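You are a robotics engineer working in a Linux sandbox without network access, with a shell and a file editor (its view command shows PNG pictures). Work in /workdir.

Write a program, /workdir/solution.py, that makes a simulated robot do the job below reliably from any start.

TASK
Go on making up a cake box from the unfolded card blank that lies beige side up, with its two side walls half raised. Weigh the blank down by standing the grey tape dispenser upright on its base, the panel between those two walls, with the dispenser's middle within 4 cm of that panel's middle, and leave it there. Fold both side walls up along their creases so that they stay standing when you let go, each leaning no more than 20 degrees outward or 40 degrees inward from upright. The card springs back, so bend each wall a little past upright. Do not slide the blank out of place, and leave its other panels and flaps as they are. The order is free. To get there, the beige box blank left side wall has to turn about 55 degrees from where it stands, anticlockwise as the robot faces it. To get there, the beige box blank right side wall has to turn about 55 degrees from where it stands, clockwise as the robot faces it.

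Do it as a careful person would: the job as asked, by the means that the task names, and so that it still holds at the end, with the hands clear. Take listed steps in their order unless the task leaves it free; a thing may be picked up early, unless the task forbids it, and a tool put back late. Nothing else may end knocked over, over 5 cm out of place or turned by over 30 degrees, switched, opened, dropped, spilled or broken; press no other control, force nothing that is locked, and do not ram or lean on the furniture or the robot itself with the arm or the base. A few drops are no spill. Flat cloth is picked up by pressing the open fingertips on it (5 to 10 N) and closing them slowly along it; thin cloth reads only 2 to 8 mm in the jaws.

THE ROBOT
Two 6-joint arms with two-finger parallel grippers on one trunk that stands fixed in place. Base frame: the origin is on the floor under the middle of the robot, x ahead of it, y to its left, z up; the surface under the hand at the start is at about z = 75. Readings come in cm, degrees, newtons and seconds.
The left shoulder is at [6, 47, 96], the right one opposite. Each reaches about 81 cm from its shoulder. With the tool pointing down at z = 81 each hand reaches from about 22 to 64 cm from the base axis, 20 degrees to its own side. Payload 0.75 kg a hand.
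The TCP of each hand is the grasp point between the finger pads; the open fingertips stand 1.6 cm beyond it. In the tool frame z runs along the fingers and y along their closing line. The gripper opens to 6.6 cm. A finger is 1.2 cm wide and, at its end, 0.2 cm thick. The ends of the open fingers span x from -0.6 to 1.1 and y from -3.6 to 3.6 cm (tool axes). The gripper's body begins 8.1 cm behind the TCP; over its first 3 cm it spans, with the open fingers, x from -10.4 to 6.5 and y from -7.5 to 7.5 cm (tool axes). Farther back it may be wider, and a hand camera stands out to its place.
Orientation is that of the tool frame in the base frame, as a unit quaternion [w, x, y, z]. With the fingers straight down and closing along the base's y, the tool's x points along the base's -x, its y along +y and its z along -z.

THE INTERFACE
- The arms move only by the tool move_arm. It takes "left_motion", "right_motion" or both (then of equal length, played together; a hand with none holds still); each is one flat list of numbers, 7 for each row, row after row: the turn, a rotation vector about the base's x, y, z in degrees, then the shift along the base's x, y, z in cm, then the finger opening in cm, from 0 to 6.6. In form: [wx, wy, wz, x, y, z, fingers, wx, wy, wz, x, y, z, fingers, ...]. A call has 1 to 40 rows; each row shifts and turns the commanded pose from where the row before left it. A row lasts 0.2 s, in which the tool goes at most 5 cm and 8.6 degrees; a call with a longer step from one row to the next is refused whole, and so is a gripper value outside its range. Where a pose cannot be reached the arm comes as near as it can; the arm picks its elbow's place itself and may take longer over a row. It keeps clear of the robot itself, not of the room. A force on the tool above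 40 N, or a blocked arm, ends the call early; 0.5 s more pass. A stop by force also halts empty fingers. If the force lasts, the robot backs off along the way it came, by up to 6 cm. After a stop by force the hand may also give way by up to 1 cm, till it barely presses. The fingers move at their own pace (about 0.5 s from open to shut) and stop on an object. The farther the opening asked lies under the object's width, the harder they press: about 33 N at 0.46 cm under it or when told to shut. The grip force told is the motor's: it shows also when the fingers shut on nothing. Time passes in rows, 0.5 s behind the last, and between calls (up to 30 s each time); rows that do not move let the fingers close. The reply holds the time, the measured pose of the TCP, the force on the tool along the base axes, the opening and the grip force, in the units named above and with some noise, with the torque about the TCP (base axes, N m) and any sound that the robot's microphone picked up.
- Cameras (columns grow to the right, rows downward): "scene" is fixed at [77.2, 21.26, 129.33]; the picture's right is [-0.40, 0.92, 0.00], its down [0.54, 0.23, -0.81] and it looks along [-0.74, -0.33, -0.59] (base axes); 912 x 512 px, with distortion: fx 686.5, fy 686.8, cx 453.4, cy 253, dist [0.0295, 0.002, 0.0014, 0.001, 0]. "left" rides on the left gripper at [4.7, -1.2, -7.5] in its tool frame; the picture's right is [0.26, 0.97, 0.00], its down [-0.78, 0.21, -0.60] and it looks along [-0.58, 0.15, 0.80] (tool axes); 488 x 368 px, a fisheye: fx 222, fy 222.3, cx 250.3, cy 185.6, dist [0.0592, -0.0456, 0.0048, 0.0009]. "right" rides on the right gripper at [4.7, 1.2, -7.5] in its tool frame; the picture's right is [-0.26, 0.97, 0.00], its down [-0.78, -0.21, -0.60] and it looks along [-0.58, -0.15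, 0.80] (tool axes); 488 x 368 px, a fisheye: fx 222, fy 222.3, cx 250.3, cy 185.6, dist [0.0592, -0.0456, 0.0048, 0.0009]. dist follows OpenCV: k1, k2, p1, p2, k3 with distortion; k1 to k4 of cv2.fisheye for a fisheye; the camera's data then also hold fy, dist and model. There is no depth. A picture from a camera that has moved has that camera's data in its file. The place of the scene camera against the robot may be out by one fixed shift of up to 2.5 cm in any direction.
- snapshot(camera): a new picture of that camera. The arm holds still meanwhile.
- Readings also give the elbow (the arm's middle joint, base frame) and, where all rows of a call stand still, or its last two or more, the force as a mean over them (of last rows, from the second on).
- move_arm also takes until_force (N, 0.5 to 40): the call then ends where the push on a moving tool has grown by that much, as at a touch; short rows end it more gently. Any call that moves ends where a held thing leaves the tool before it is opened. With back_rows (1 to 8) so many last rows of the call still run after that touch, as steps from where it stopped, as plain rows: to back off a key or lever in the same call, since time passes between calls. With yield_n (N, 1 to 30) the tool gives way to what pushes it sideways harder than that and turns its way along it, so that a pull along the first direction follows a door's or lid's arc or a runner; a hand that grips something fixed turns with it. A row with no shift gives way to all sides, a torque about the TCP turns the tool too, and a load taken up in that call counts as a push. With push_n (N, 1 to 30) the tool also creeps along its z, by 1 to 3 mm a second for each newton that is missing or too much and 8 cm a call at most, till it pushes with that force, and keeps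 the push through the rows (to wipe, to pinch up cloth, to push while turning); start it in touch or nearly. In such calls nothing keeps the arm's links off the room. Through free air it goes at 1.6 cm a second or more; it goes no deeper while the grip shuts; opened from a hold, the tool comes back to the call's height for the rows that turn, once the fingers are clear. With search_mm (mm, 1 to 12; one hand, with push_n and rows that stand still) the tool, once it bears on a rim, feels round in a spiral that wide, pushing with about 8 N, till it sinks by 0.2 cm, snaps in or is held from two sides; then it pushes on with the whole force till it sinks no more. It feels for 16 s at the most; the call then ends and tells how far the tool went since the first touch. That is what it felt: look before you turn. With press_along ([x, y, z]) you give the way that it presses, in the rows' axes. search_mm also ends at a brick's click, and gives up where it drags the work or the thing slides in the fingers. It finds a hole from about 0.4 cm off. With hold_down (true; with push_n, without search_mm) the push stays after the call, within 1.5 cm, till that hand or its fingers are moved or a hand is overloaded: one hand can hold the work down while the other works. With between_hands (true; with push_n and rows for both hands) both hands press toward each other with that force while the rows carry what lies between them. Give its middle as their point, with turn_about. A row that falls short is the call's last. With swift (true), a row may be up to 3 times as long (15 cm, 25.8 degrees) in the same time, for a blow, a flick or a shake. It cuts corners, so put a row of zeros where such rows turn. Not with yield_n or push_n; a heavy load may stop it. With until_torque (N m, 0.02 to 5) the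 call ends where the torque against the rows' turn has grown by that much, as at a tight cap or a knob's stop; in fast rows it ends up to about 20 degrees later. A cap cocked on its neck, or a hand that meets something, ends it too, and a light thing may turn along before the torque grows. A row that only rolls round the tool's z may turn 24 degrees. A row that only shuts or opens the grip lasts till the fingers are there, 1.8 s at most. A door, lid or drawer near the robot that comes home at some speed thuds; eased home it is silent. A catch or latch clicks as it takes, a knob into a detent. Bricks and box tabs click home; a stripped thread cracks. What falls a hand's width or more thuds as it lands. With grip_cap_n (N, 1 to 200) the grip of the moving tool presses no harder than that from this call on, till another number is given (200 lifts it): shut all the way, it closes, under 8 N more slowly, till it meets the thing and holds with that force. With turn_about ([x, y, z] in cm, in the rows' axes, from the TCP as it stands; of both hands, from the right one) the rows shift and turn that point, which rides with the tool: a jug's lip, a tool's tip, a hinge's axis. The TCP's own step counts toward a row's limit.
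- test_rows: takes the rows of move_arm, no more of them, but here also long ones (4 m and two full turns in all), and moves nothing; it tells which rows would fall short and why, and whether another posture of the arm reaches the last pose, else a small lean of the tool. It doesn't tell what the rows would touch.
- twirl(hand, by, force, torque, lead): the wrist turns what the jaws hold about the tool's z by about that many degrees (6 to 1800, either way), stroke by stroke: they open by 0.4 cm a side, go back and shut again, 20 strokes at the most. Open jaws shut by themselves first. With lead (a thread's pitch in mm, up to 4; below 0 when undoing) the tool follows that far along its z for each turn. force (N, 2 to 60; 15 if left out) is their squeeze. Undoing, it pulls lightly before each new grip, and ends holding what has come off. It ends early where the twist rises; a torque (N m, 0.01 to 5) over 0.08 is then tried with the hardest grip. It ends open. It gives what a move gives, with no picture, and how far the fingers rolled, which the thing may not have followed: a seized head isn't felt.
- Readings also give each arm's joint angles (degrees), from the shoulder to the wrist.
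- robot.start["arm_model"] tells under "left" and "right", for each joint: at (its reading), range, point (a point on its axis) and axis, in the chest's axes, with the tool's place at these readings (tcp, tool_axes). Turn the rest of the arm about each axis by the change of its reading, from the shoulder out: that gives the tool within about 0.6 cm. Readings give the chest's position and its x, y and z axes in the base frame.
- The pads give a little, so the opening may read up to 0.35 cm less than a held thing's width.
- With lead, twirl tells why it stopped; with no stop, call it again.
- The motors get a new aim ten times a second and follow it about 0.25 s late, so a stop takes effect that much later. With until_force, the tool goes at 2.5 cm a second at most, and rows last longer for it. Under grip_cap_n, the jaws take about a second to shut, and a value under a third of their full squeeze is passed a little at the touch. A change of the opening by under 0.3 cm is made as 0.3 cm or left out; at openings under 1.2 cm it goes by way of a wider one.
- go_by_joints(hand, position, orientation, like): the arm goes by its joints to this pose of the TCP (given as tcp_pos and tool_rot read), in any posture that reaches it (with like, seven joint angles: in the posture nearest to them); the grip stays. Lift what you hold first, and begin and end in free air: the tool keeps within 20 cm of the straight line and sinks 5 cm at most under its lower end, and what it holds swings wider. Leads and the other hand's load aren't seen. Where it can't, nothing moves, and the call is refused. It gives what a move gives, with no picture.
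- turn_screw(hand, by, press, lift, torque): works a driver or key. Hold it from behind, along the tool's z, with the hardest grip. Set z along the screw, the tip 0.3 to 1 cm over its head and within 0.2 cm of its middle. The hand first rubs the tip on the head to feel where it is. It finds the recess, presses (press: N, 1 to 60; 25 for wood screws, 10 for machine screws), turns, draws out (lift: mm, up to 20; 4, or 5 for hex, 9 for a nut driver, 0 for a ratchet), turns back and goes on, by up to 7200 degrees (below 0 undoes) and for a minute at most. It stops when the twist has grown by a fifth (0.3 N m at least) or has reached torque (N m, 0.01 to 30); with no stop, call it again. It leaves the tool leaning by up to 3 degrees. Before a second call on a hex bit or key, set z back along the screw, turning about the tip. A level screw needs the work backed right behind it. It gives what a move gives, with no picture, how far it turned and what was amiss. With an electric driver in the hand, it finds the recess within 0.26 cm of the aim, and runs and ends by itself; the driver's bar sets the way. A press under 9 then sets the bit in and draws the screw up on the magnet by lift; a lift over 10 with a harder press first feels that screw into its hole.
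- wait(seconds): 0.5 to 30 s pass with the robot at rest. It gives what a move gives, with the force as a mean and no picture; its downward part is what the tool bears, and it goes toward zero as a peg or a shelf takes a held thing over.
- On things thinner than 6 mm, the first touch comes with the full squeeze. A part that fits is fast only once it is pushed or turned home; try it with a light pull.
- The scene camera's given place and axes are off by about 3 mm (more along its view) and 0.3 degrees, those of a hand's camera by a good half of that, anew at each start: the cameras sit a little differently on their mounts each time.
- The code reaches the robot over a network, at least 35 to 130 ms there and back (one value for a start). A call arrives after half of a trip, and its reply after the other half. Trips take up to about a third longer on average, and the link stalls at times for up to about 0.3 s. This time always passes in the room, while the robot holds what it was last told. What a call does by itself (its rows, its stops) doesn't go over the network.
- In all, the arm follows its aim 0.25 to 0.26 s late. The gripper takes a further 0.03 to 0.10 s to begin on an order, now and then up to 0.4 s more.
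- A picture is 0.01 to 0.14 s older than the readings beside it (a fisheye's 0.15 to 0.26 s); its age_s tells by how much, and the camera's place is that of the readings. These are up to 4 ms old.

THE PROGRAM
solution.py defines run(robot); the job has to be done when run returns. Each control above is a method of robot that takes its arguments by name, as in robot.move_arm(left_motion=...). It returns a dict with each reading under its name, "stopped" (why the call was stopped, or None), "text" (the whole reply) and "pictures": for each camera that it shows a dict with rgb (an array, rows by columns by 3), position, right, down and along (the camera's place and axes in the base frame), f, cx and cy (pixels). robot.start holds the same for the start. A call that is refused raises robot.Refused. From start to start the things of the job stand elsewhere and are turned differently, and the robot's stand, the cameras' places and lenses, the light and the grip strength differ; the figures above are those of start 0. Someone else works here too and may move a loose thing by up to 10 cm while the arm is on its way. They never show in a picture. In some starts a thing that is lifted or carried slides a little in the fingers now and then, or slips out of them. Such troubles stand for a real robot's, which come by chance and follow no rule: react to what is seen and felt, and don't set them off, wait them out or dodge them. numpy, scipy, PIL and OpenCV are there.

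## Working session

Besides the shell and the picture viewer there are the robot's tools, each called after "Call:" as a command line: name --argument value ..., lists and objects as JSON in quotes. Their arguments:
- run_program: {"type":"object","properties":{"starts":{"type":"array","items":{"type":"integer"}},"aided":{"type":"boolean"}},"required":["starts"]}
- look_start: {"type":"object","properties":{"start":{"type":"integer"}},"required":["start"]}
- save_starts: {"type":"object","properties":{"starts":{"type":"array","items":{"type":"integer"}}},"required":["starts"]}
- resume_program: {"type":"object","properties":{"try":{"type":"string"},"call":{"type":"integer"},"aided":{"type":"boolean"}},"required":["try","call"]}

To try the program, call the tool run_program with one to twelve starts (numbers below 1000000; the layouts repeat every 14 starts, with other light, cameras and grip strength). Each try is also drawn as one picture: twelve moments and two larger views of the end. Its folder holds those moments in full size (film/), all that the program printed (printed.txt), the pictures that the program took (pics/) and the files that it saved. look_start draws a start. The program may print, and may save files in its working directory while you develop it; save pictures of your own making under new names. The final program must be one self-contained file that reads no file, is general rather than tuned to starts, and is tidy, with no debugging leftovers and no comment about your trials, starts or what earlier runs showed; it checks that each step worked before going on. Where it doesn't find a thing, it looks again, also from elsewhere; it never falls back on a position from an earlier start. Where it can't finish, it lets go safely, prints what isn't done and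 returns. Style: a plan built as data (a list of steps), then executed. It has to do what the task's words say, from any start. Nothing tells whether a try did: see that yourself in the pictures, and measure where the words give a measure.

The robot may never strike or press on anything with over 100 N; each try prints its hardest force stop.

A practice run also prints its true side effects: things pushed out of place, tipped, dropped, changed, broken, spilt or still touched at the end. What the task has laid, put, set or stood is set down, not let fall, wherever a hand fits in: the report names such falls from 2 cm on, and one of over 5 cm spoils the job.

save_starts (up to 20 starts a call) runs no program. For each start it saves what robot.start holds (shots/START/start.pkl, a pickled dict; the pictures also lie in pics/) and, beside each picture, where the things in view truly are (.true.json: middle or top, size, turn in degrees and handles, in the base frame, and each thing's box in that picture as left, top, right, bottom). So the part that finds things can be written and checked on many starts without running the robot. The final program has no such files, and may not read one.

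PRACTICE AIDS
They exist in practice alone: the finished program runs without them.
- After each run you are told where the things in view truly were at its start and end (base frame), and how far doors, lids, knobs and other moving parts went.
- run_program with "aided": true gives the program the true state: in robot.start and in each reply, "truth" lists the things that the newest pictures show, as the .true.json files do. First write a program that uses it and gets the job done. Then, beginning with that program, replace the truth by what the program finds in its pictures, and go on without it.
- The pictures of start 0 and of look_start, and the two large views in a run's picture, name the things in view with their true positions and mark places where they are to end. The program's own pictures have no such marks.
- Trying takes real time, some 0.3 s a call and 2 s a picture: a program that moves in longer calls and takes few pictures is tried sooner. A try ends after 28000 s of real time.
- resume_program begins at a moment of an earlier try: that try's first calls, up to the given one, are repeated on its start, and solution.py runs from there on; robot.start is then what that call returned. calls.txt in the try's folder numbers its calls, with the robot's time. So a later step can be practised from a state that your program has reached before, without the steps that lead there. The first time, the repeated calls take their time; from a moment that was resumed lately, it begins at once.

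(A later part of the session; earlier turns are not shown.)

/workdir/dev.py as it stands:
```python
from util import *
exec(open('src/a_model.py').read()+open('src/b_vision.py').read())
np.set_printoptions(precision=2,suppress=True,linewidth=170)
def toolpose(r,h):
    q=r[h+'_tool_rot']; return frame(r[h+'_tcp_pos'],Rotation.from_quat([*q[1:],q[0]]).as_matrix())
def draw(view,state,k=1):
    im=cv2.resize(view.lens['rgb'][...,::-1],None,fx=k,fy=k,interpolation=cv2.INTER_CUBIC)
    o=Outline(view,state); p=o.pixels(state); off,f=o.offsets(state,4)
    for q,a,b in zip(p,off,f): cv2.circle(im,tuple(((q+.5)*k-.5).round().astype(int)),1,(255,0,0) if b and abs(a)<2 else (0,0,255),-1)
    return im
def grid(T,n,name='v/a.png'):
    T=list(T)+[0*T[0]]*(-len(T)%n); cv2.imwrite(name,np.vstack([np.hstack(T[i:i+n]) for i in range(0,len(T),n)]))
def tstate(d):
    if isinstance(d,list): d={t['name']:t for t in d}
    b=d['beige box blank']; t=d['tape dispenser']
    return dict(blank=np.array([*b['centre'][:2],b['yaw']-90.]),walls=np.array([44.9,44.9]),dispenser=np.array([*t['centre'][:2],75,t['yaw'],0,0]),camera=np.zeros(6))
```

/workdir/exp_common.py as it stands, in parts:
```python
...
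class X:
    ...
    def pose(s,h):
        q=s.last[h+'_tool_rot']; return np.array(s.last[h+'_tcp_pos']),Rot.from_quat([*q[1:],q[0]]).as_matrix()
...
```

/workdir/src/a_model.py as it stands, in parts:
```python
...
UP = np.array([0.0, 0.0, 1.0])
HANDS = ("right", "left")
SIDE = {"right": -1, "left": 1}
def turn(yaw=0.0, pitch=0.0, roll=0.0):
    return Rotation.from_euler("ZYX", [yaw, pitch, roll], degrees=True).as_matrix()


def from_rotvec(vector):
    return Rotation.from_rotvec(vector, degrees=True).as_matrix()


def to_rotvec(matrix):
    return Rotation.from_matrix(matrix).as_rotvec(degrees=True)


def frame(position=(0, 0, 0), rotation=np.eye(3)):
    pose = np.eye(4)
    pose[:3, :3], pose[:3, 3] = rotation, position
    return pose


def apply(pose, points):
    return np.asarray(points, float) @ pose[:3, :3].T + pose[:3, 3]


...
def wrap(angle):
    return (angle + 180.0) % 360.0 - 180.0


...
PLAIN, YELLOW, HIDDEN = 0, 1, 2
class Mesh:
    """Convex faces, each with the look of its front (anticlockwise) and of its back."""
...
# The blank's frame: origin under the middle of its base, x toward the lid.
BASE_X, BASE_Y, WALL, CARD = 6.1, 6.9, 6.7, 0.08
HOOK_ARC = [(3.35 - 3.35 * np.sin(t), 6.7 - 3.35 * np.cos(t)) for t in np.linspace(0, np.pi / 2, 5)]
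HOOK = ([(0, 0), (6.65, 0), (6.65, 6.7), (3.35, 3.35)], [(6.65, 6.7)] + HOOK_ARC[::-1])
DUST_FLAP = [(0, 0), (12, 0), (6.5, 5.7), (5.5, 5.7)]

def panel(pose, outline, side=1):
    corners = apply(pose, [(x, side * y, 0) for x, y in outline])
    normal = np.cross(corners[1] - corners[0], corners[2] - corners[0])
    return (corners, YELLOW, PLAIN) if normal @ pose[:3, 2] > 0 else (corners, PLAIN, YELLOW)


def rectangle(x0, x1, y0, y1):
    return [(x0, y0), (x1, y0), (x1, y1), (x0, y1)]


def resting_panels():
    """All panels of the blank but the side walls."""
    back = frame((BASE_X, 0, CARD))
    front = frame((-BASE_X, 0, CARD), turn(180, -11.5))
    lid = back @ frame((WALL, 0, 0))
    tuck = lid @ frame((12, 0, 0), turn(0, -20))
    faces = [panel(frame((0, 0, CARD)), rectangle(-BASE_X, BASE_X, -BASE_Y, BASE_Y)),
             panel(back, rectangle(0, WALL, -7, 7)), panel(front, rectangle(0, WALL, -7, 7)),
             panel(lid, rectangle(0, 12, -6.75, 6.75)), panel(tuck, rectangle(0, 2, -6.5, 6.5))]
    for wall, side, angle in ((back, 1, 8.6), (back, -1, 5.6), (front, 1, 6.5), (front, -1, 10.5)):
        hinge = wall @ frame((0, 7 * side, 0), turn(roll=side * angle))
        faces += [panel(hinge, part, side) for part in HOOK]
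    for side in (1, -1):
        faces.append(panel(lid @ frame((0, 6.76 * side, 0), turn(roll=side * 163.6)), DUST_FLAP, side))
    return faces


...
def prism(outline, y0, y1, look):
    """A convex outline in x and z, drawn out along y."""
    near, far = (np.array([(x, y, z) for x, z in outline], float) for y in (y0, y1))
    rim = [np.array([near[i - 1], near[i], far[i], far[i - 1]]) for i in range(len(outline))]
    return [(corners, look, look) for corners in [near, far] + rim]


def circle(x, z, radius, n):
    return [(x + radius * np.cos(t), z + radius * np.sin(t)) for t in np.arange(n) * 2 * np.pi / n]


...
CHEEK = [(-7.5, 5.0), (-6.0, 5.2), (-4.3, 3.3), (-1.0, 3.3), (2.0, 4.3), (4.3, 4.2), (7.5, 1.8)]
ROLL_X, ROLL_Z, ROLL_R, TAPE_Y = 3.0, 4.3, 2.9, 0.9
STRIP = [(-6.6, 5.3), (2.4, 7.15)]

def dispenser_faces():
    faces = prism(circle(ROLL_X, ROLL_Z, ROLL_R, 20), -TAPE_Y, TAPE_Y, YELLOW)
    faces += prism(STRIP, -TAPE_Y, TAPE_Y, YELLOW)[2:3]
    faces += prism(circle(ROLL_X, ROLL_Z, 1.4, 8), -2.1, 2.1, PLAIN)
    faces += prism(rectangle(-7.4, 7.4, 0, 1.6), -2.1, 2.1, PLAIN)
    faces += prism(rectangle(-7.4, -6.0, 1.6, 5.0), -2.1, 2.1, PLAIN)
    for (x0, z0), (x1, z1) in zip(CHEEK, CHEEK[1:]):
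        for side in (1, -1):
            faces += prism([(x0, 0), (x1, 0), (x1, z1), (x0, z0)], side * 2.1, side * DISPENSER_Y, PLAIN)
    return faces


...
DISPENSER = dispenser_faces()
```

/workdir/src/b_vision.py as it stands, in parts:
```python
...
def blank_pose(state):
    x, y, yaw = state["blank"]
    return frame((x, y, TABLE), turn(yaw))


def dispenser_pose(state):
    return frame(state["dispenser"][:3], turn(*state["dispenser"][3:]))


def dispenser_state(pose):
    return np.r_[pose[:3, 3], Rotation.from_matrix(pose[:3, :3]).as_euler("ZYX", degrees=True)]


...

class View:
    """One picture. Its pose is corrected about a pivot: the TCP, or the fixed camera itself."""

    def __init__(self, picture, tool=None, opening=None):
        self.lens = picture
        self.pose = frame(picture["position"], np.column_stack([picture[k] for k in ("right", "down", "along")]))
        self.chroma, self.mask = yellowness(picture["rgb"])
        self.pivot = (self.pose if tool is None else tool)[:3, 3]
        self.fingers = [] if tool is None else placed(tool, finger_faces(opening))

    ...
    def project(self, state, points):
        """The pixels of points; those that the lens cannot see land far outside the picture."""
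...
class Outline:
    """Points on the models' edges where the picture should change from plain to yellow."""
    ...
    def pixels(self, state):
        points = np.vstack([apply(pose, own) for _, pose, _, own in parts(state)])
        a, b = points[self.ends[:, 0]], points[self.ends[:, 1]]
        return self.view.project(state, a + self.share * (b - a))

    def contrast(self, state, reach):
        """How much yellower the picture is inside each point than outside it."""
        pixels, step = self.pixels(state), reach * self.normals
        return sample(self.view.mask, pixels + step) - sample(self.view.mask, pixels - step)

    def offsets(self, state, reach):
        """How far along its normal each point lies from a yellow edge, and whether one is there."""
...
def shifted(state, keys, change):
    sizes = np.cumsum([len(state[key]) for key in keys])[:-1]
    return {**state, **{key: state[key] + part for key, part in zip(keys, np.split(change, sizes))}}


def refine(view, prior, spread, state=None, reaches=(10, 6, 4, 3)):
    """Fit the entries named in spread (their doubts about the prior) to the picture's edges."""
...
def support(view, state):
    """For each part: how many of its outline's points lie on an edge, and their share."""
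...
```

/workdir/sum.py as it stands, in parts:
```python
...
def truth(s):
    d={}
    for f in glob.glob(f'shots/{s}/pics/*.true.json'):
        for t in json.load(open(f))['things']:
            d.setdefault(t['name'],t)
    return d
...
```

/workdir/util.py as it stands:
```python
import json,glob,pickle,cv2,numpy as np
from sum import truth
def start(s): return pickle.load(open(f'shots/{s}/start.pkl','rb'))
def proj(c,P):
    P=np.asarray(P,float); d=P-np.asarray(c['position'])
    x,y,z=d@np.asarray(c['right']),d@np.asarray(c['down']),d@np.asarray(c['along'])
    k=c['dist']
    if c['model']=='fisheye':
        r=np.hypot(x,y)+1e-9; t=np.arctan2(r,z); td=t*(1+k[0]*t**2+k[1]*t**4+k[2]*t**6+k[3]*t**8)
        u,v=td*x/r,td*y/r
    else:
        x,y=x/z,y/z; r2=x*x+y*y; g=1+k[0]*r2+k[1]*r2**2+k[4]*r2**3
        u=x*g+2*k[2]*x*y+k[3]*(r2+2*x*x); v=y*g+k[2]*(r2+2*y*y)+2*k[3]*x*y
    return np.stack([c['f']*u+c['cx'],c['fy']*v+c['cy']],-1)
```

View /workdir/v/a.png

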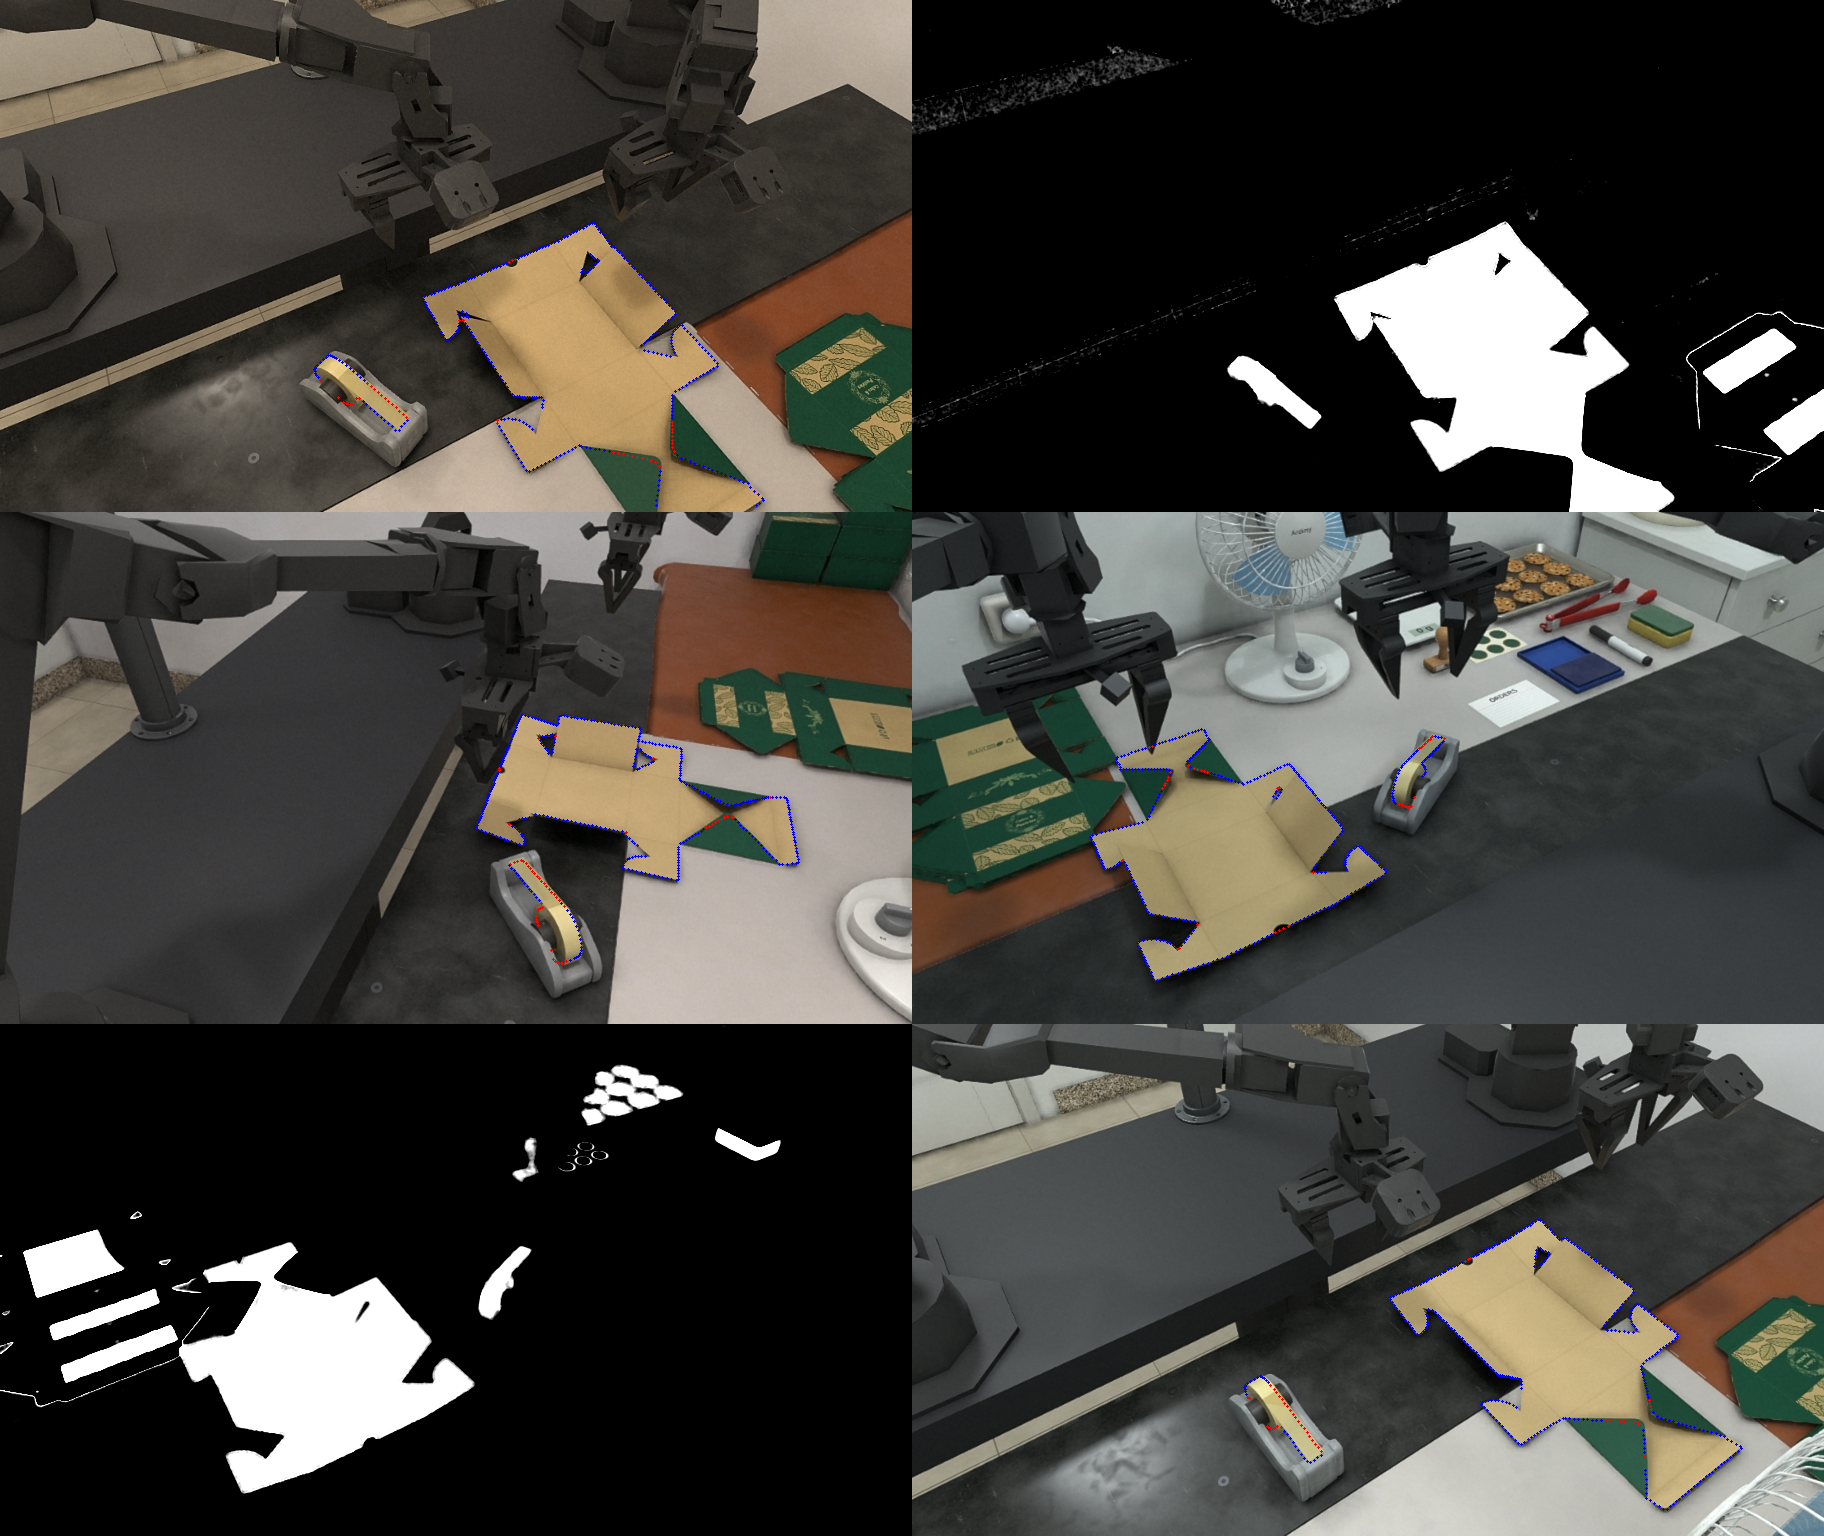

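```bash
cd /workdir; cat > bundle.py <<'E'
import dev
from dev import *
P=dict(sx=6.0,sx2=6.0,sh=6.6,fw=6.6,hy=6.9,h0=0.05,h1=6.6,hh=6.6,hx=3.3,hv=3.3,lid=12.,ly=6.7,tl=1.9,ta=20.,ty=6.3,d0=0.1,d1=11.9,dh=5.8,da=5.6,db=6.4,
 rx=3.,rz=4.3,rr=2.9,tw=.9,s0=-6.6,z0=5.3,s1=2.4,z1=7.15,sw=.9,hub=1.4,bias=0.)
def build(p):
    back = frame((6.1, 0, CARD)); front = frame((-6.1, 0, CARD), turn(180, -11.5))
    lid = back @ frame((6.7, 0, 0)); tuck = lid @ frame((p['lid'], 0, 0), turn(0, -p['ta'])); hy=p['hy']
    f=[panel(frame((0,0,CARD)),rectangle(-6.1,6.1,-6.9,6.9)),panel(back,rectangle(0,6.7,-hy,hy)),panel(front,rectangle(0,p['fw'],-hy,hy)),
       panel(lid,rectangle(0,p['lid'],-p['ly'],p['ly'])),panel(tuck,[(0,-p['ly']),(p['tl'],-p['ty']),(p['tl'],p['ty']),(0,p['ly'])])]
    arc=[(p['hx']-(p['hx']-p['h0'])*np.sin(t),p['hh']-(p['hh']-p['hv'])*np.cos(t)) for t in np.linspace(0,np.pi/2,5)]
    H=([(p['h0'],0),(p['h1'],0),(p['h1'],p['hh']),arc[0]],[(p['h1'],p['hh'])]+arc[::-1])
    for wall, side, angle in ((back, 1, 8.6), (back, -1, 5.6), (front, 1, 6.5), (front, -1, 10.5)):
        f+=[panel(wall@frame((0,hy*side,0),turn(roll=side*angle)),q,side) for q in H]
    for side in (1,-1): f.append(panel(lid@frame((0,p['ly']*side,0),turn(roll=side*163.6)),[(p['d0'],0),(p['d1'],0),(p['db'],p['dh']),(p['da'],p['dh'])],side))
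    dev.RESTING_PANELS=f; dev.RESTING_POINTS=Mesh(f).points
    dev.side_wall=lambda side,a:panel(frame((0,side*6.9,CARD),turn(roll=side*a)),[(-p['sx'],0),(p['sx'],0),(p['sx2'],p['sh']),(-p['sx2'],p['sh'])],side)
    d=prism(circle(p['rx'],p['rz'],p['rr'],20),-p['tw'],p['tw'],YELLOW)+prism([(p['s0'],p['z0']),(p['s1'],p['z1'])],-p['sw'],p['sw'],YELLOW)[2:3]+prism(circle(p['rx'],p['rz'],p['hub'],8),-2.1,2.1,PLAIN)
    d+=DISPENSER[len(d):]; dev.DISPENSER=d; dev.DISPENSER_POINTS=Mesh(d).points
C=pickle.load(open('calib.pkl','rb'))
V=[[View(start(s)['pictures']['scene']),tstate(truth(s)),C[s],dict(camera=[.25]*3+[1.]*3,dispenser=[.04,.04,.001,.3,.001,.001])] for s in range(20)]
build(P)
for s in range(20):
  for h in HANDS:
    r=start(s); v=View(r['pictures'][h],toolpose(r,h),6.6); st=tstate(truth(s)); sp=dict(camera=[3]*3+[.6]*3,dispenser=[.04,.04,.001,.3,.001,.001])
    x=refine(v,st,sp,reaches=(25,20,15,10,6,4,3)); su=support(v,x)
    if su['blank'][1]>.8 and su['blank'][0]>40: V.append([v,st,x,sp])
print(len(V))
K=list(P); P0=dict(P); S=np.array([10 if k=='ta' else .001 if k=='s1' else .3 for k in K])
for it in range(7):
    build(P); H=np.diag(1/S**2); g=-np.array([P[k]-P0[k] for k in K])/S**2; O=[]
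    for e in V:
        e[2]=refine(e[0],e[1],e[3],e[2],reaches=(4,3)); o=Outline(e[0],e[2]); off,f=o.offsets(e[2],6 if it<3 else 3); px=o.pixels(e[2])
        keys=list(e[3]); sg=np.concatenate([e[3][k] for k in keys])
        A=np.column_stack([((o.pixels(shifted(e[2],keys,1e-3*s))-px)*o.normals).sum(1)*1e3 for s in np.diag(sg)])
        O.append([o,e[2],px,off,f,A,np.concatenate([e[2][k]-e[1][k] for k in keys])/sg,[]])
    for k in K:
        build({**P,k:P[k]+1e-3})
        for o in O: o[7].append(((o[0].pixels(o[1])-o[2])*o[0].normals).sum(1)*1e3)
    for o,st,px,off,f,A,gone,B in O:
        B=np.array(B).T; w=f/(1+(off/(3 if it<3 else 1))**2); M=np.linalg.inv(A.T*w@A+np.eye(A.shape[1])); X=B.T*w@A
        H+=B.T*w@B-X@M@X.T; g+=B.T*w@off-X@M@(A.T*w@off-gone)
    for k,d in zip(K,np.linalg.solve(H,g)): P[k]+=d
    print(np.median(np.abs(np.concatenate([o[3][o[4]] for o in O]))),np.mean([np.mean(o[3][o[4]]) for o in O[:20]]),np.mean([np.mean(o[3][o[4]]) for o in O[20:]]))
print({k:round(float(v),2) for k,v in P.items()})
for e in V: print(e[2]['camera'],[round(float(b),2) for a,b in support(e[0],e[2]).values()])
pickle.dump({s:V[s][2] for s in range(20)},open('calib2.pkl','wb'))
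E
python3 bundle.py
```

```text
56
0.25 0.09820212262430263 -0.01757957588096407
0.25 0.02992295385105198 0.013014013551306639
0.25 0.04802913750694686 0.0232222360331807
0.25 -0.011607575145683714 -0.023011158352792285
0.25 0.00013704251908350289 -0.010645846209185442
0.25 0.004989914810291209 -0.002427142583434513
0.25 0.002863708881159901 -0.005936681749819932
{'sx': 6.03, 'sx2': 6.05, 'sh': 6.76, 'fw': 6.75, 'hy': 6.97, 'h0': 0.09, 'h1': 6.7, 'hh': 6.75, 'hx': 3.29, 'hv': 3.46, 'lid': 11.89, 'ly': 6.82, 'tl': 2.15, 'ta': 24.09, 'ty': 6.44, 'd0': 0.03, 'd1': 12.16, 'dh': 6.15, 'da': 5.31, 'db': 6.34, 'rx': 2.7, 'rz': 4.06, 'rr': 3.27, 'tw': 0.93, 's0': -6.63, 'z0': 5.69, 's1': 2.4, 'z1': 7.25, 'sw': 0.98, 'hub': 1.58, 'bias': 0.0}
[-0.07 -0.06 -0.07 -0.21 -0.42  1.63] [0.96, 0.95, 1.0, 0.87]
[ 0.1   0.1   0.15 -1.1   0.47  1.44] [0.97, 0.95, 0.93, 0.89]
[ 0.07  0.01 -0.05 -0.03  1.45  0.52] [0.98, 0.97, 0.98, 0.91]
[-0.17  0.13 -0.05  0.16 -0.94  1.19] [0.98, 1.0, 0.96, 0.91]
[ 0.04  0.2  -0.25  0.5  -0.57  1.59] [0.95, 1.0, 1.0, 0.67]
[-0.27  0.06 -0.04 -0.38  0.89  1.36] [0.92, 0.93, 0.9, 0.88]
[0.15 0.18 0.04 0.06 1.47 1.83] [0.98, 1.0, 0.98, 0.91]
[-0.19 -0.03  0.06 -0.97 -0.44  1.89] [0.66, 1.0, 0.97, 0.9]
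[ 0.01 -0.05  0.18  0.85  0.63  1.44] [0.88, 1.0, 0.98, 0.86]
[ 0.05 -0.05 -0.29  0.24  0.98  1.12] [0.96, 0.98, 0.97, 0.92]
[-0.13  0.03 -0.07 -1.05  0.72  1.55] [0.84, 0.98, 0.97, 0.94]
[-0.09 -0.08 -0.14  0.87 -0.8   1.48] [0.99, 1.0, 0.96, 1.0]
[-0.05  0.03 -0.09 -0.82 -1.06  1.36] [0.86, 1.0, 0.97, 0.86]
[-0.04  0.06 -0.13 -0.44 -1.21  1.48] [0.84, 1.0, 0.96, 0.95]
[-0.15  0.03 -0.03 -0.88  0.68  1.43] [0.8, 1.0, 1.0, 0.86]
[-0.29 -0.03 -0.21  1.1  -0.26  1.15] [0.98, 1.0, 0.93, 0.91]
[-0.19  0.06  0.04 -0.38 -1.09  0.9 ] [0.94, 1.0, 1.0, 0.92]
[ 0.08  0.11  0.06 -0.66  0.61  0.95] [0.95, 0.98, 0.9, 0.81]
[ 0.    0.13  0.07  0.56 -0.29  1.26] [0.99, 1.0, 0.98, 0.91]
[ 0.06  0.02 -0.04  0.7   1.21  1.14] [0.77, 1.0, 0.98, 0.9]
[ 2.33 -1.21 -1.03 -0.33  1.22  0.13] [1.0, 1.0, 0.91, 0.81]
[ 1.86 -4.01 -6.62  0.16 -0.31 -0.08] [1.0, 1.0, 1.0, 0.0]
[ 1.33 -0.74 -0.84 -0.36  0.86  0.15] [0.94, 1.0, 0.94, 0.74]
[ 5.03 -1.14  0.22  0.02  0.42  0.09] [1.0, 1.0, 1.0, 0.0]
[-0.29 -2.15  2.32 -0.05  0.47 -0.14] [0.95, 1.0, 1.0, 0.74]
[-1.33  3.22  0.96 -0.42  0.23  0.44] [0.97, 1.0, 1.0, 0.0]
[-1.    0.2   0.43  0.19 -0.   -0.05] [0.93, 0.8, 0.84, 0.91]
[ 2.39  0.28 -2.36 -0.    0.36  0.09] [1.0, 0.97, 1.0, 0.0]
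[ 0.45 -0.02 -2.97 -0.24  0.3   0.23] [0.97, 0.0, 0.96, 0.96]
[-0.05  2.27 -2.39 -0.12  0.32  0.09] [0.96, 1.0, 1.0, 0.69]
[-2.91 -1.34 -2.42  0.24 -0.07 -0.05] [0.93, 1.0, 0.96, 0.89]
[-1.76  0.91 -0.46 -0.11 -0.12  0.05] [0.95, 1.0, 1.0, 0.0]
[-0.18  1.38 -0.09 -0.03 -0.07  0.51] [0.87, 0.93, 1.0, 0.84]
[-1.52  0.59  3.93  0.05 -0.02  0.27] [0.97, 1.0, 1.0, 0.0]
[ 0.22  1.71 -1.57 -0.12  0.34 -0.1 ] [0.97, 1.0, 1.0, 1.0]
[-3.08 -0.76  0.08  0.21 -0.19 -0.06] [0.96, 0.0, 0.95, 0.92]
[-0.64 -2.58 -1.65 -0.42 -0.43  0.61] [0.97, 1.0, 0.94, 0.69]
[-0.21 -0.38 -0.29  0.    0.02 -0.03] [0.96, 1.0, 0.96, 0.94]
[-1.38  1.02  1.57 -0.16 -0.02  0.24] [0.95, 1.0, 1.0, 0.81]
[-0.21  2.43  3.64  0.26 -0.41 -0.35] [0.97, 0.96, 0.96, 0.96]
[ 0.8   2.88  2.37 -0.24  0.79  0.65] [0.98, 0.97, 1.0, 0.0]
[-1.75 -2.91 -2.12  0.06  0.31 -0.11] [0.96, 1.0, 1.0, 0.95]
[-2.85 -2.33 -2.08  0.01 -0.47  0.28] [1.0, 1.0, 0.97, 0.0]
[-0.18  0.21 -0.93  0.13  0.1  -0.23] [0.93, 1.0, 1.0, 0.83]
[1.99 0.02 1.18 0.12 0.04 0.1 ] [1.0, 1.0, 1.0, 0.0]
[ 2.6  -0.85 -1.22  0.05 -0.05 -0.12] [1.0, 0.97, 1.0, 0.0]
[ 2.61 -1.53 -1.21 -0.39  0.96  0.05] [1.0, 0.98, 0.96, 0.84]
[ 3.02 -3.14 -6.35  0.19  0.06  0.2 ] [1.0, 0.0, 1.0, 0.0]
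[ 1.7  -0.65 -0.61 -0.36  0.55  0.13] [0.93, 0.91, 0.94, 0.58]
[ 4.21 -2.4  -0.25  0.27  0.33  0.15] [0.98, 0.97, 1.0, 0.0]
[-2.17  3.31  0.19 -0.49  0.16  0.53] [0.96, 0.97, 1.0, 1.0]
[-1.18 -0.09  0.56  0.37 -0.18 -0.24] [0.92, 0.88, 0.95, 0.94]
[ 0.55  0.01 -3.04  0.01  0.15  0.19] [0.94, 1.0, 1.0, 0.85]
[-0.22  1.63 -2.33  0.19  0.22 -0.06] [0.95, 0.93, 0.95, 0.0]
[-2.9  -0.96 -1.64  0.13 -0.31  0.28] [0.97, 0.95, 1.0, 0.77]
[-1.83  1.25 -0.79 -0.15 -0.31 -0.21] [0.95, 1.0, 1.0, 0.0]
```

```bash
cd /workdir; python3 - <<'E'
import re
s=open('src/a_model.py').read()
s=s.replace("6.1, 6.9, 6.7, 0.08","6.1, 6.9, 6.73, 0.08")
s=s.replace("(3.35 - 3.35 * np.sin(t), 6.7 - 3.35 * np.cos(t))","(3.3 - 3.2 * np.sin(t), WALL - 3.3 * np.cos(t))")
s=s.replace("([(0, 0), (6.65, 0), (6.65, 6.7), (3.35, 3.35)], [(6.65, 6.7)] + HOOK_ARC[::-1])","([(0.1, 0), (WALL, 0), (WALL, WALL), HOOK_ARC[0]], [(WALL, WALL)] + HOOK_ARC[::-1])")
s=s.replace("[(0, 0), (12, 0), (6.5, 5.7), (5.5, 5.7)]","[(0, 0), (12.1, 0), (6.3, 6.15), (5.3, 6.15)]")
s=s.replace("frame((12, 0, 0), turn(0, -20))","frame((11.9, 0, 0), turn(0, -24))")
s=s.replace("rectangle(0, 12, -6.75, 6.75)), panel(tuck, rectangle(0, 2, -6.5, 6.5))]","rectangle(0, 11.9, -6.8, 6.8)), panel(tuck, [(0, -6.8), (2.1, -6.4), (2.1, 6.4), (0, 6.8)])]").replace("6.76 * side","6.8 * side")
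s=s.replace("3.0, 4.3, 2.9, 0.9","2.7, 4.03, 3.25, 0.96").replace("[(-6.6, 5.3), (2.4, 7.15)]","[(-6.63, 5.68), (2.4, 7.24)]").replace("ROLL_Z, 1.4, 8","ROLL_Z, 1.6, 8")
open('src/a_model.py','w').write(s)
from dev import *
C=pickle.load(open('calib2.pkl','rb')); T=[]
for s in [8,17,12,10,7,0]:
    v=View(start(s)['pictures']['scene']); st=C[s]; D=dispenser_pose(st); side=np.sign(apply(np.linalg.inv(D),v.pose[:3,3])[1]); k=30
    Z,X=np.meshgrid(np.arange(9,-1,-1/k),np.arange(-9,9,1/k),indexing='ij')
    p=v.project(st,apply(D,np.stack([X,0*X+2.75*side,Z],-1))).astype(np.float32)
    im=cv2.remap(v.lens['rgb'][...,::-1],p[...,0],p[...,1],cv2.INTER_CUBIC); im=cv2.convertScaleAbs(im,alpha=1.6)
    cv2.polylines(im,[np.array([((x+9)*k,(9-z)*k) for x,z in [(-7.5,0)]+CHEEK+[(7.5,0)]],np.int32)],True,(0,255,0),1); T.append(im)
grid(T,3)
E
```

```text
(no output)
```

View /workdir/v/a.png

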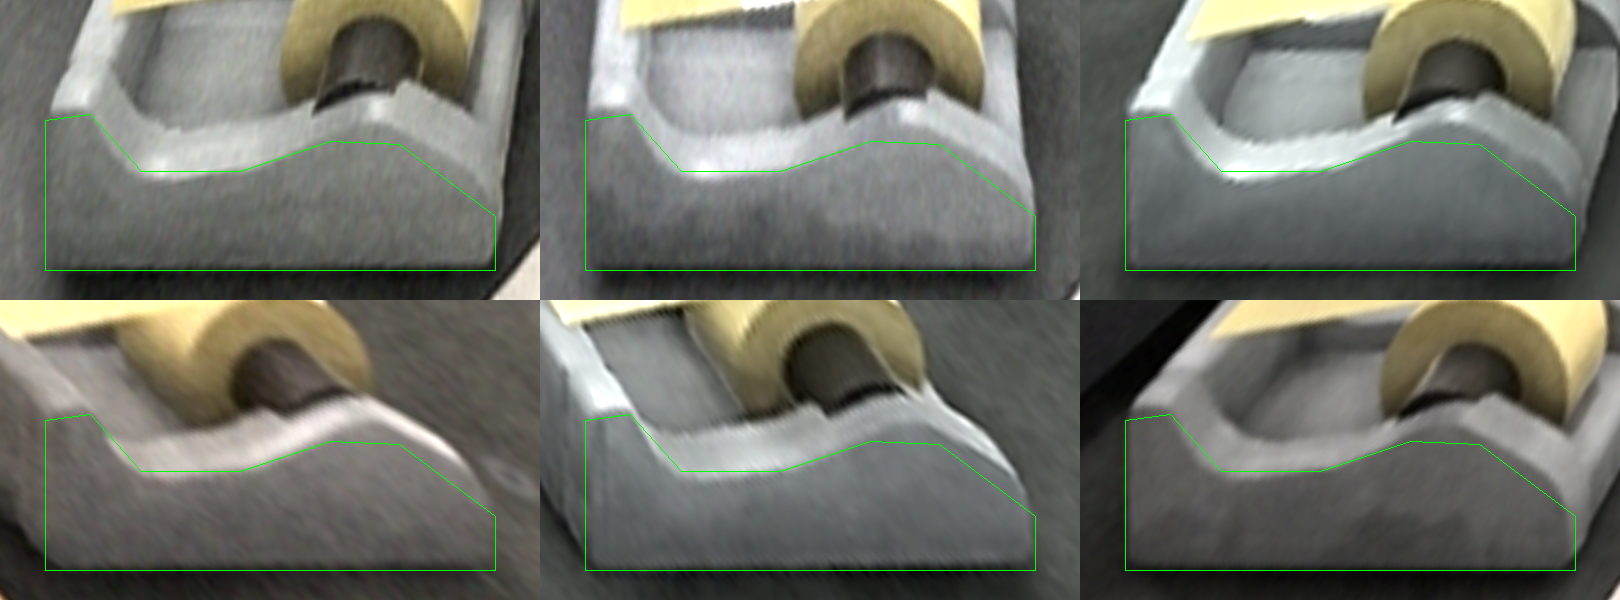

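```bash
cd /workdir; sed -i 's/^CHEEK = .*/CHEEK = [(-7.4, 5.4), (-6.1, 5.5), (-4.3, 3.4), (-1.0, 3.5), (3.3, 5.3), (6.3, 3.6), (7.45, 1.8)]/; s/rectangle(-7.4, -6.0, 1.6, 5.0)/rectangle(-7.3, -6.0, 1.6, 5.4)/' src/a_model.py
cat >> src/b_vision.py <<'E'
def aim(view, state):
    """Turn a hand camera's pose to where the models' outline best parts yellow from plain."""
    outline = Outline(view, state)
    if len(outline.names) < 8:
        return state
    for step, reach in ((3.0, 8), (1.0, 4)):
        trials = [shifted(state, ["camera"], np.r_[step * np.array(turns), 0, 0, 0])
                  for turns in itertools.product(range(-2, 3), repeat=3)]
        state = max(trials, key=lambda trial: outline.contrast(trial, reach).mean())
    return state


E
cat > t2.py <<'E'
from dev import *
import time
L=pickle.load(open('runs/002_start2/log.pkl','rb')); T=[]
for k,r in L:
    if k!='snap': last=r; continue
    (h,p),=r['pictures'].items()
    if h=='scene': continue
    t=time.time(); v=View(p,toolpose(last,h),6.6); st=tstate(truth(2)); sp=dict(camera=[3]*3+[.6]*3)
    x=refine(v,st,sp,aim(v,st)); rel=np.linalg.inv(toolpose(last,h))@v.pose
    print(h,x['camera'],toolpose(last,h)[:3,:3].T@x['camera'][:3],[(a,round(float(b),2)) for a,b in support(v,x).values()],rel[:3,3],round(time.time()-t,2)); T.append(draw(v,x))
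grid([T[i] for i in (1,2,4,8,9,10)],3)
E
python3 t2.py
```

```text
left [-0.45  3.52  0.63 -0.26  0.69  0.24] [ 0.45  3.51 -0.64] [(251, 0.98), (17, 1.0), (19, 1.0), (49, 0.98)] [ 4.74 -1.31 -7.57] 0.22
left [-0.68  3.4   0.7  -0.49  0.49  0.71] [ 0.68  3.4  -0.74] [(242, 0.97), (20, 1.0), (23, 1.0), (30, 0.97)] [ 4.71 -1.27 -7.46] 0.19
left [-2.38  2.32  1.64  0.22  0.31  0.56] [ 1.63 -2.45 -2.24] [(153, 0.99), (42, 0.98), (22, 1.0), (45, 0.74)] [ 4.74 -1.26 -7.52] 0.2
left [-2.26  2.99  1.28 -0.24  0.45  0.46] [ 3.7  -0.49 -1.3 ] [(193, 0.99), (11, 1.0), (33, 1.0), (0, 0.0)] [ 4.72 -1.28 -7.55] 0.19
left [-0.18  3.24  0.61 -0.08  1.08 -0.13] [ 1.47  2.7  -1.2 ] [(85, 0.98), (25, 1.0), (12, 1.0), (41, 0.93)] [ 4.7  -1.29 -7.55] 0.2
left [-0.72  3.16  0.03 -0.16  0.24  0.25] [0.75 3.16 0.04] [(247, 0.97), (16, 1.0), (19, 1.0), (37, 0.95)] [ 4.82 -1.2  -7.54] 0.19
left [-1.97  2.63 -0.47 -0.39  0.14  0.87] [1.69 2.64 1.1 ] [(226, 0.97), (18, 1.0), (38, 1.0), (42, 0.98)] [ 4.69 -1.24 -7.54] 0.21
right [-0.49 -1.88  1.78  0.02  0.36 -0.08] [ 1.25 -1.51 -1.76] [(102, 0.96), (0, 0.0), (0, 0.0), (64, 0.98)] [ 4.76  1.21 -7.63] 0.19
right [-0.23 -1.7   2.73 -0.11  0.21  0.05] [ 0.92 -1.42 -2.74] [(90, 1.0), (13, 1.0), (0, 0.0), (52, 1.0)] [ 4.69  1.24 -7.59] 0.19
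right [-0.23 -1.66  2.9  -0.02  0.34  0.14] [ 0.87 -1.38 -2.93] [(78, 0.99), (13, 1.0), (0, 0.0), (64, 0.98)] [ 4.72  1.22 -7.57] 0.21
right [-0.81 -0.71  2.89 -0.15  0.68  0.06] [-0.22 -0.3  -3.06] [(69, 0.95), (13, 1.0), (2, 0.4), (62, 0.91)] [ 4.72  1.23 -7.66] 0.21
right [-0.34 -1.6   2.21 -0.06  0.24 -0.04] [ 1.32  1.01 -2.2 ] [(115, 0.93), (11, 0.65), (23, 0.96), (44, 0.81)] [ 4.68  1.21 -7.61] 0.19
right [-1.73 -2.28  3.04 -0.52  0.17 -0.22] [-0.35  2.58 -3.27] [(91, 0.97), (8, 0.32), (23, 1.0), (30, 0.86)] [ 4.74  1.3  -7.61] 0.19
right [-1.45 -1.88  2.87 -0.62  0.12 -0.55] [-1.22  2.18 -2.75] [(40, 0.95), (15, 0.83), (19, 1.0), (32, 0.94)] [ 4.71  1.24 -7.61] 0.2
right [-0.42 -1.12  3.07  0.02  0.45  0.07] [-1.89 -0.83 -2.57] [(24, 1.0), (6, 1.0), (0, 0.0), (44, 0.86)] [ 4.69  1.26 -7.6 ] 0.22
right [-0.51 -2.12  1.54 -0.15  0.15  0.08] [-1.34  1.77 -1.47] [(62, 0.95), (14, 1.0), (0, 0.0), (60, 0.98)] [ 4.71  1.24 -7.6 ] 0.22
```

View /workdir/v/a.png

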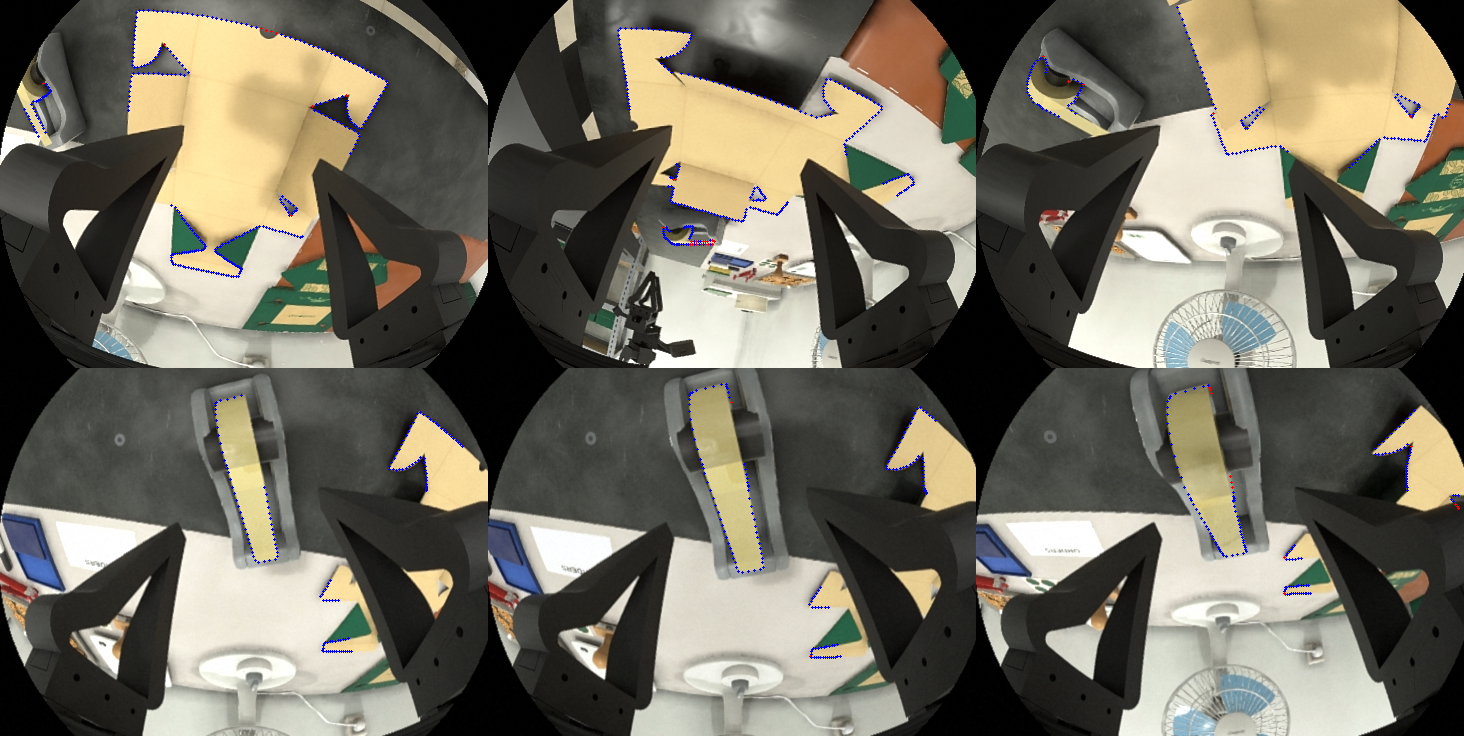

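```bash
cd /workdir; cat > src/c_arm.py <<'E'
# ---------------------------------------------------------------- arms

OPEN, SHUT = 6.6, 0.0
TIP = 1.6  # how far the fingertips stand beyond the TCP


def tool_pose(position, yaw, lean=0.0):
    """The fingers point down and, by the lean, along the heading yaw; they close across it."""
    return frame(position, turn(yaw, -lean) @ np.diag([-1.0, 1.0, -1.0]))


def raised(pose, height):
    return frame(height * UP) @ pose


class Arm:
    """One arm, driven in true poses: what the pictures show, not what the joints read."""

    def __init__(self, robot, hand):
        self.robot, self.hand, self.reply, self.opening = robot, hand, robot.start, OPEN
        self.error = np.zeros(6)  # from the read to the true pose: rotation vector, shift
        self.read = self.command = self.read_pose()
        self.mount = np.linalg.inv(self.read) @ View(robot.start["pictures"][hand]).pose
        model = robot.start["arm_model"][hand]
        shoulder, elbow, wrist = np.array(model["point"])[[1, 3, 5]]
        self.shoulder = shoulder + robot.start["chest position"]
        self.upper, self.fore, self.length = np.linalg.norm([elbow - shoulder, wrist - elbow, model["tcp"] - wrist], axis=1)

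    def reading(self, name):
        return np.array(self.reply[f"{self.hand}_{name}"])

    def read_pose(self):
        return frame(self.reading("tcp_pos"), Rotation.from_quat(np.roll(self.reading("tool_rot"), -1)).as_matrix())

    @property
    def pose(self):
        return frame(self.read[:3, 3] + self.error[3:], from_rotvec(self.error[:3]) @ self.read[:3, :3])

    def as_read(self, pose):
        return frame(pose[:3, 3] - self.error[3:], from_rotvec(-self.error[:3]) @ pose[:3, :3])

    def drive(self, commands, speed=3.0, rest=1, **options):
        """Run through commanded poses at speed cm a row; tell whether nothing stopped the arm."""
        steps, last = [], self.command
        for command in commands:
            spin, shift = to_rotvec(command[:3, :3] @ last[:3, :3].T), command[:3, 3] - last[:3, 3]
            n = int(max(np.linalg.norm(spin) / 7.0, np.linalg.norm(shift) / speed)) + 1
            steps += [np.r_[spin, shift] / n] * n
            last = command
        steps += [np.zeros(6)] * rest
        for first in range(0, len(steps), 40):
            rows = [float(value) for step in steps[first:first + 40] for value in (*step, self.opening)]
            self.reply = self.robot.move_arm(**{self.hand + "_motion": rows}, **options)
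            self.read = self.read_pose()
            if self.reply["stopped"]:
                self.command = self.read
                return False
        self.command = last
        return True

    def move(self, poses, **options):
        return self.drive([self.as_read(pose) for pose in poses], **options)

    def nudge(self, poses, **options):
        """Move by the way that is left from where the hand is, which makes up for its lag."""
        here = self.pose
        lead, twist = self.command[:3, 3] - here[:3, 3], self.command[:3, :3] @ here[:3, :3].T
        return self.drive([frame(pose[:3, 3] + lead, twist @ pose[:3, :3]) for pose in poses], **options)

    def grip(self, opening):
        self.opening = opening
        self.drive([], rest=4)

    def view(self):
        picture = self.robot.snapshot(camera=self.hand)["pictures"][self.hand]
        self.read = camera_pose(picture) @ np.linalg.inv(self.mount)
        return View(picture, self.read, float(self.reading("gripper_width")))


E
python3 - <<'E'
s=open('src/b_vision.py').read()
s=s.replace('''        self.pose = frame(picture["position"], np.column_stack([picture[k] for k in ("right", "down", "along")]))
''','''        self.pose = camera_pose(picture)
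''').replace('''class View:''','''def camera_pose(picture):
    axes = np.column_stack([picture[axis] for axis in ("right", "down", "along")])
    return frame(picture["position"], Rotation.from_matrix(axes).as_matrix())


class View:''')
open('src/b_vision.py','w').write(s)
s=open('src/c_arm.py').read()
s=s.replace('View(robot.start["pictures"][hand]).pose','camera_pose(robot.start["pictures"][hand])')
open('src/c_arm.py','w').write(s)
E
cat > src/z_log.py <<'E'


import pickle as _pk
np.set_printoptions(precision=2,suppress=True,linewidth=170)
class _Rec:
    def __init__(s,r): s._r=r; s.start=r.start; s.Refused=r.Refused; s.log=[('start',{},r.start)]
    def __getattr__(s,n):
        def f(**k):
            x=getattr(s._r,n)(**k); s.log.append((n,k,x)); return x
        return f
_run=run
def run(robot):
    r=_Rec(robot)
    try: _run(r)
    finally: _pk.dump(r.log,open('log.pkl','wb'))
E
cat > exp2.py <<'E'
def TR(r): return {t['name']:t for t in r['truth']}
OUT=open('out.txt','w')
def P(*a): print(*a,file=OUT,flush=True)
def show(robot):
    T=TR(robot.snapshot(camera='scene'))
    P('  TRUE',[(n[-16:],t['now']) if 'now' in t else (n[-9:],t['centre'],t['yaw'],t['tilt']) for n,t in T.items() if n in('tape dispenser','beige box blank') or 'beige' in n and 'wall' in n and 'back' not in n])
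    return T
def stat(a,tag): P(tag,'t',a.reply['clock'],'pos',a.pose[:3,3],'lag',a.command[:3,3]-a.read[:3,3],'F',a.reading('contact_force'),'w',a.reading('gripper_width'),a.reading('finger_force'),a.reply['stopped'])
def run(robot):
    T=TR(robot.start); A={h:Arm(robot,h) for h in HANDS}
    def state(T):
        b=T['beige box blank']; t=T['tape dispenser']
        return dict(blank=np.array([*b['centre'][:2],b['yaw']-90.]),walls=np.array([T['beige box blank left side wall']['now'],T['beige box blank right side wall']['now']]),dispenser=np.array([*t['centre'][:2],75,t['yaw'],0,0]))
    st=state(T)
    def look(a,**sp):
        v=a.view(); pr={**st,'camera':a.error}; x=refine(v,pr,dict(camera=[3]*3+[.6]*3,**sp),aim(v,pr)); a.error=x['camera']
        P('  look',a.error,[(n,round(float(b),2)) for n,b in support(v,x).values()],[x[k] for k in sp]); return x
    L,R=A['left'],A['right']
    L.move([tool_pose((32,40,97),-20)])
    D=dispenser_pose(st); G=tool_pose((0,0,2.7),180 if abs(wrap(st['dispenser'][3]-40))>90 else 0,20); g=D@G
    R.move([raised(g,14),raised(g,9)]); look(R)
    for h in (6,4.5,4.5):
        R.nudge([raised(g,h)],speed=1.5); look(R); P('rel',(np.linalg.inv(D)@R.pose)[:3,3],to_rotvec(R.pose[:3,:3]@g[:3,:3].T))
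    R.nudge([g],speed=1); stat(R,'down'); look(R);P('rel',(np.linalg.inv(D)@R.pose)[:3,3])
    R.grip(0); stat(R,'grip'); show(robot); H=np.linalg.inv(R.pose)@D
    R.move([raised(g,9)],speed=1.5); stat(R,'lift'); show(robot)
    def held():
        st['dispenser']=dispenser_state(R.pose@H); x=look(R,dispenser=[.7,.7,.7,3,5,3]); return np.linalg.inv(R.pose)@dispenser_pose(x)
    H=held()
    goal=blank_pose(st)@frame((1.6,0,0.1),turn(0 if G[1,1]>0 else 180))
    R.move([raised(goal@np.linalg.inv(H),10)],speed=2); stat(R,'over'); H=held(); show(robot)
    for h in (4,1.5,0,-.5):
        R.nudge([raised(goal@np.linalg.inv(H),h)],speed=1); stat(R,'lower'); H=held(); show(robot)
    R.grip(OPEN); stat(R,'open'); show(robot)
    R.move([raised(R.pose,10)],speed=1.5); st=state(show(robot))
    B=blank_pose(st)
    for a in (R,L):
        s=SIDE[a.hand]
        def at(out,z):
            p=tool_pose((0,s*(BASE_Y+out),z),-90*s,35); return B@p@frame((0.6,0,-TIP))
        a.move([at(8,14)]); look(a); a.move([at(7,4)]); look(a); a.nudge([at(5.5,2.5)],speed=1.5); stat(a,'pre'); look(a,walls=[10,10]); show(robot)
        for ang in (60,75,90,100,110,80,120,80):
            r=np.radians(ang); a.move([at(4.8*np.cos(r),4.8*np.sin(r))],speed=.7); stat(a,'fold %d'%ang); 
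            q=(np.linalg.inv(B)@a.pose@frame((-.6,0,TIP)))[:3,3]; P('   tipangle',np.degrees(np.arctan2(q[2],s*q[1]-BASE_Y)).round(1),q)
            st=state(show(robot)); look(a,walls=[10,10])
        a.move([at(6,6),at(10,16)]); robot.wait(seconds=10); st=state(show(robot))
E
cat src/a_model.py src/b_vision.py src/c_arm.py exp2.py src/z_log.py > solution.py
```

```text
(no output)
```

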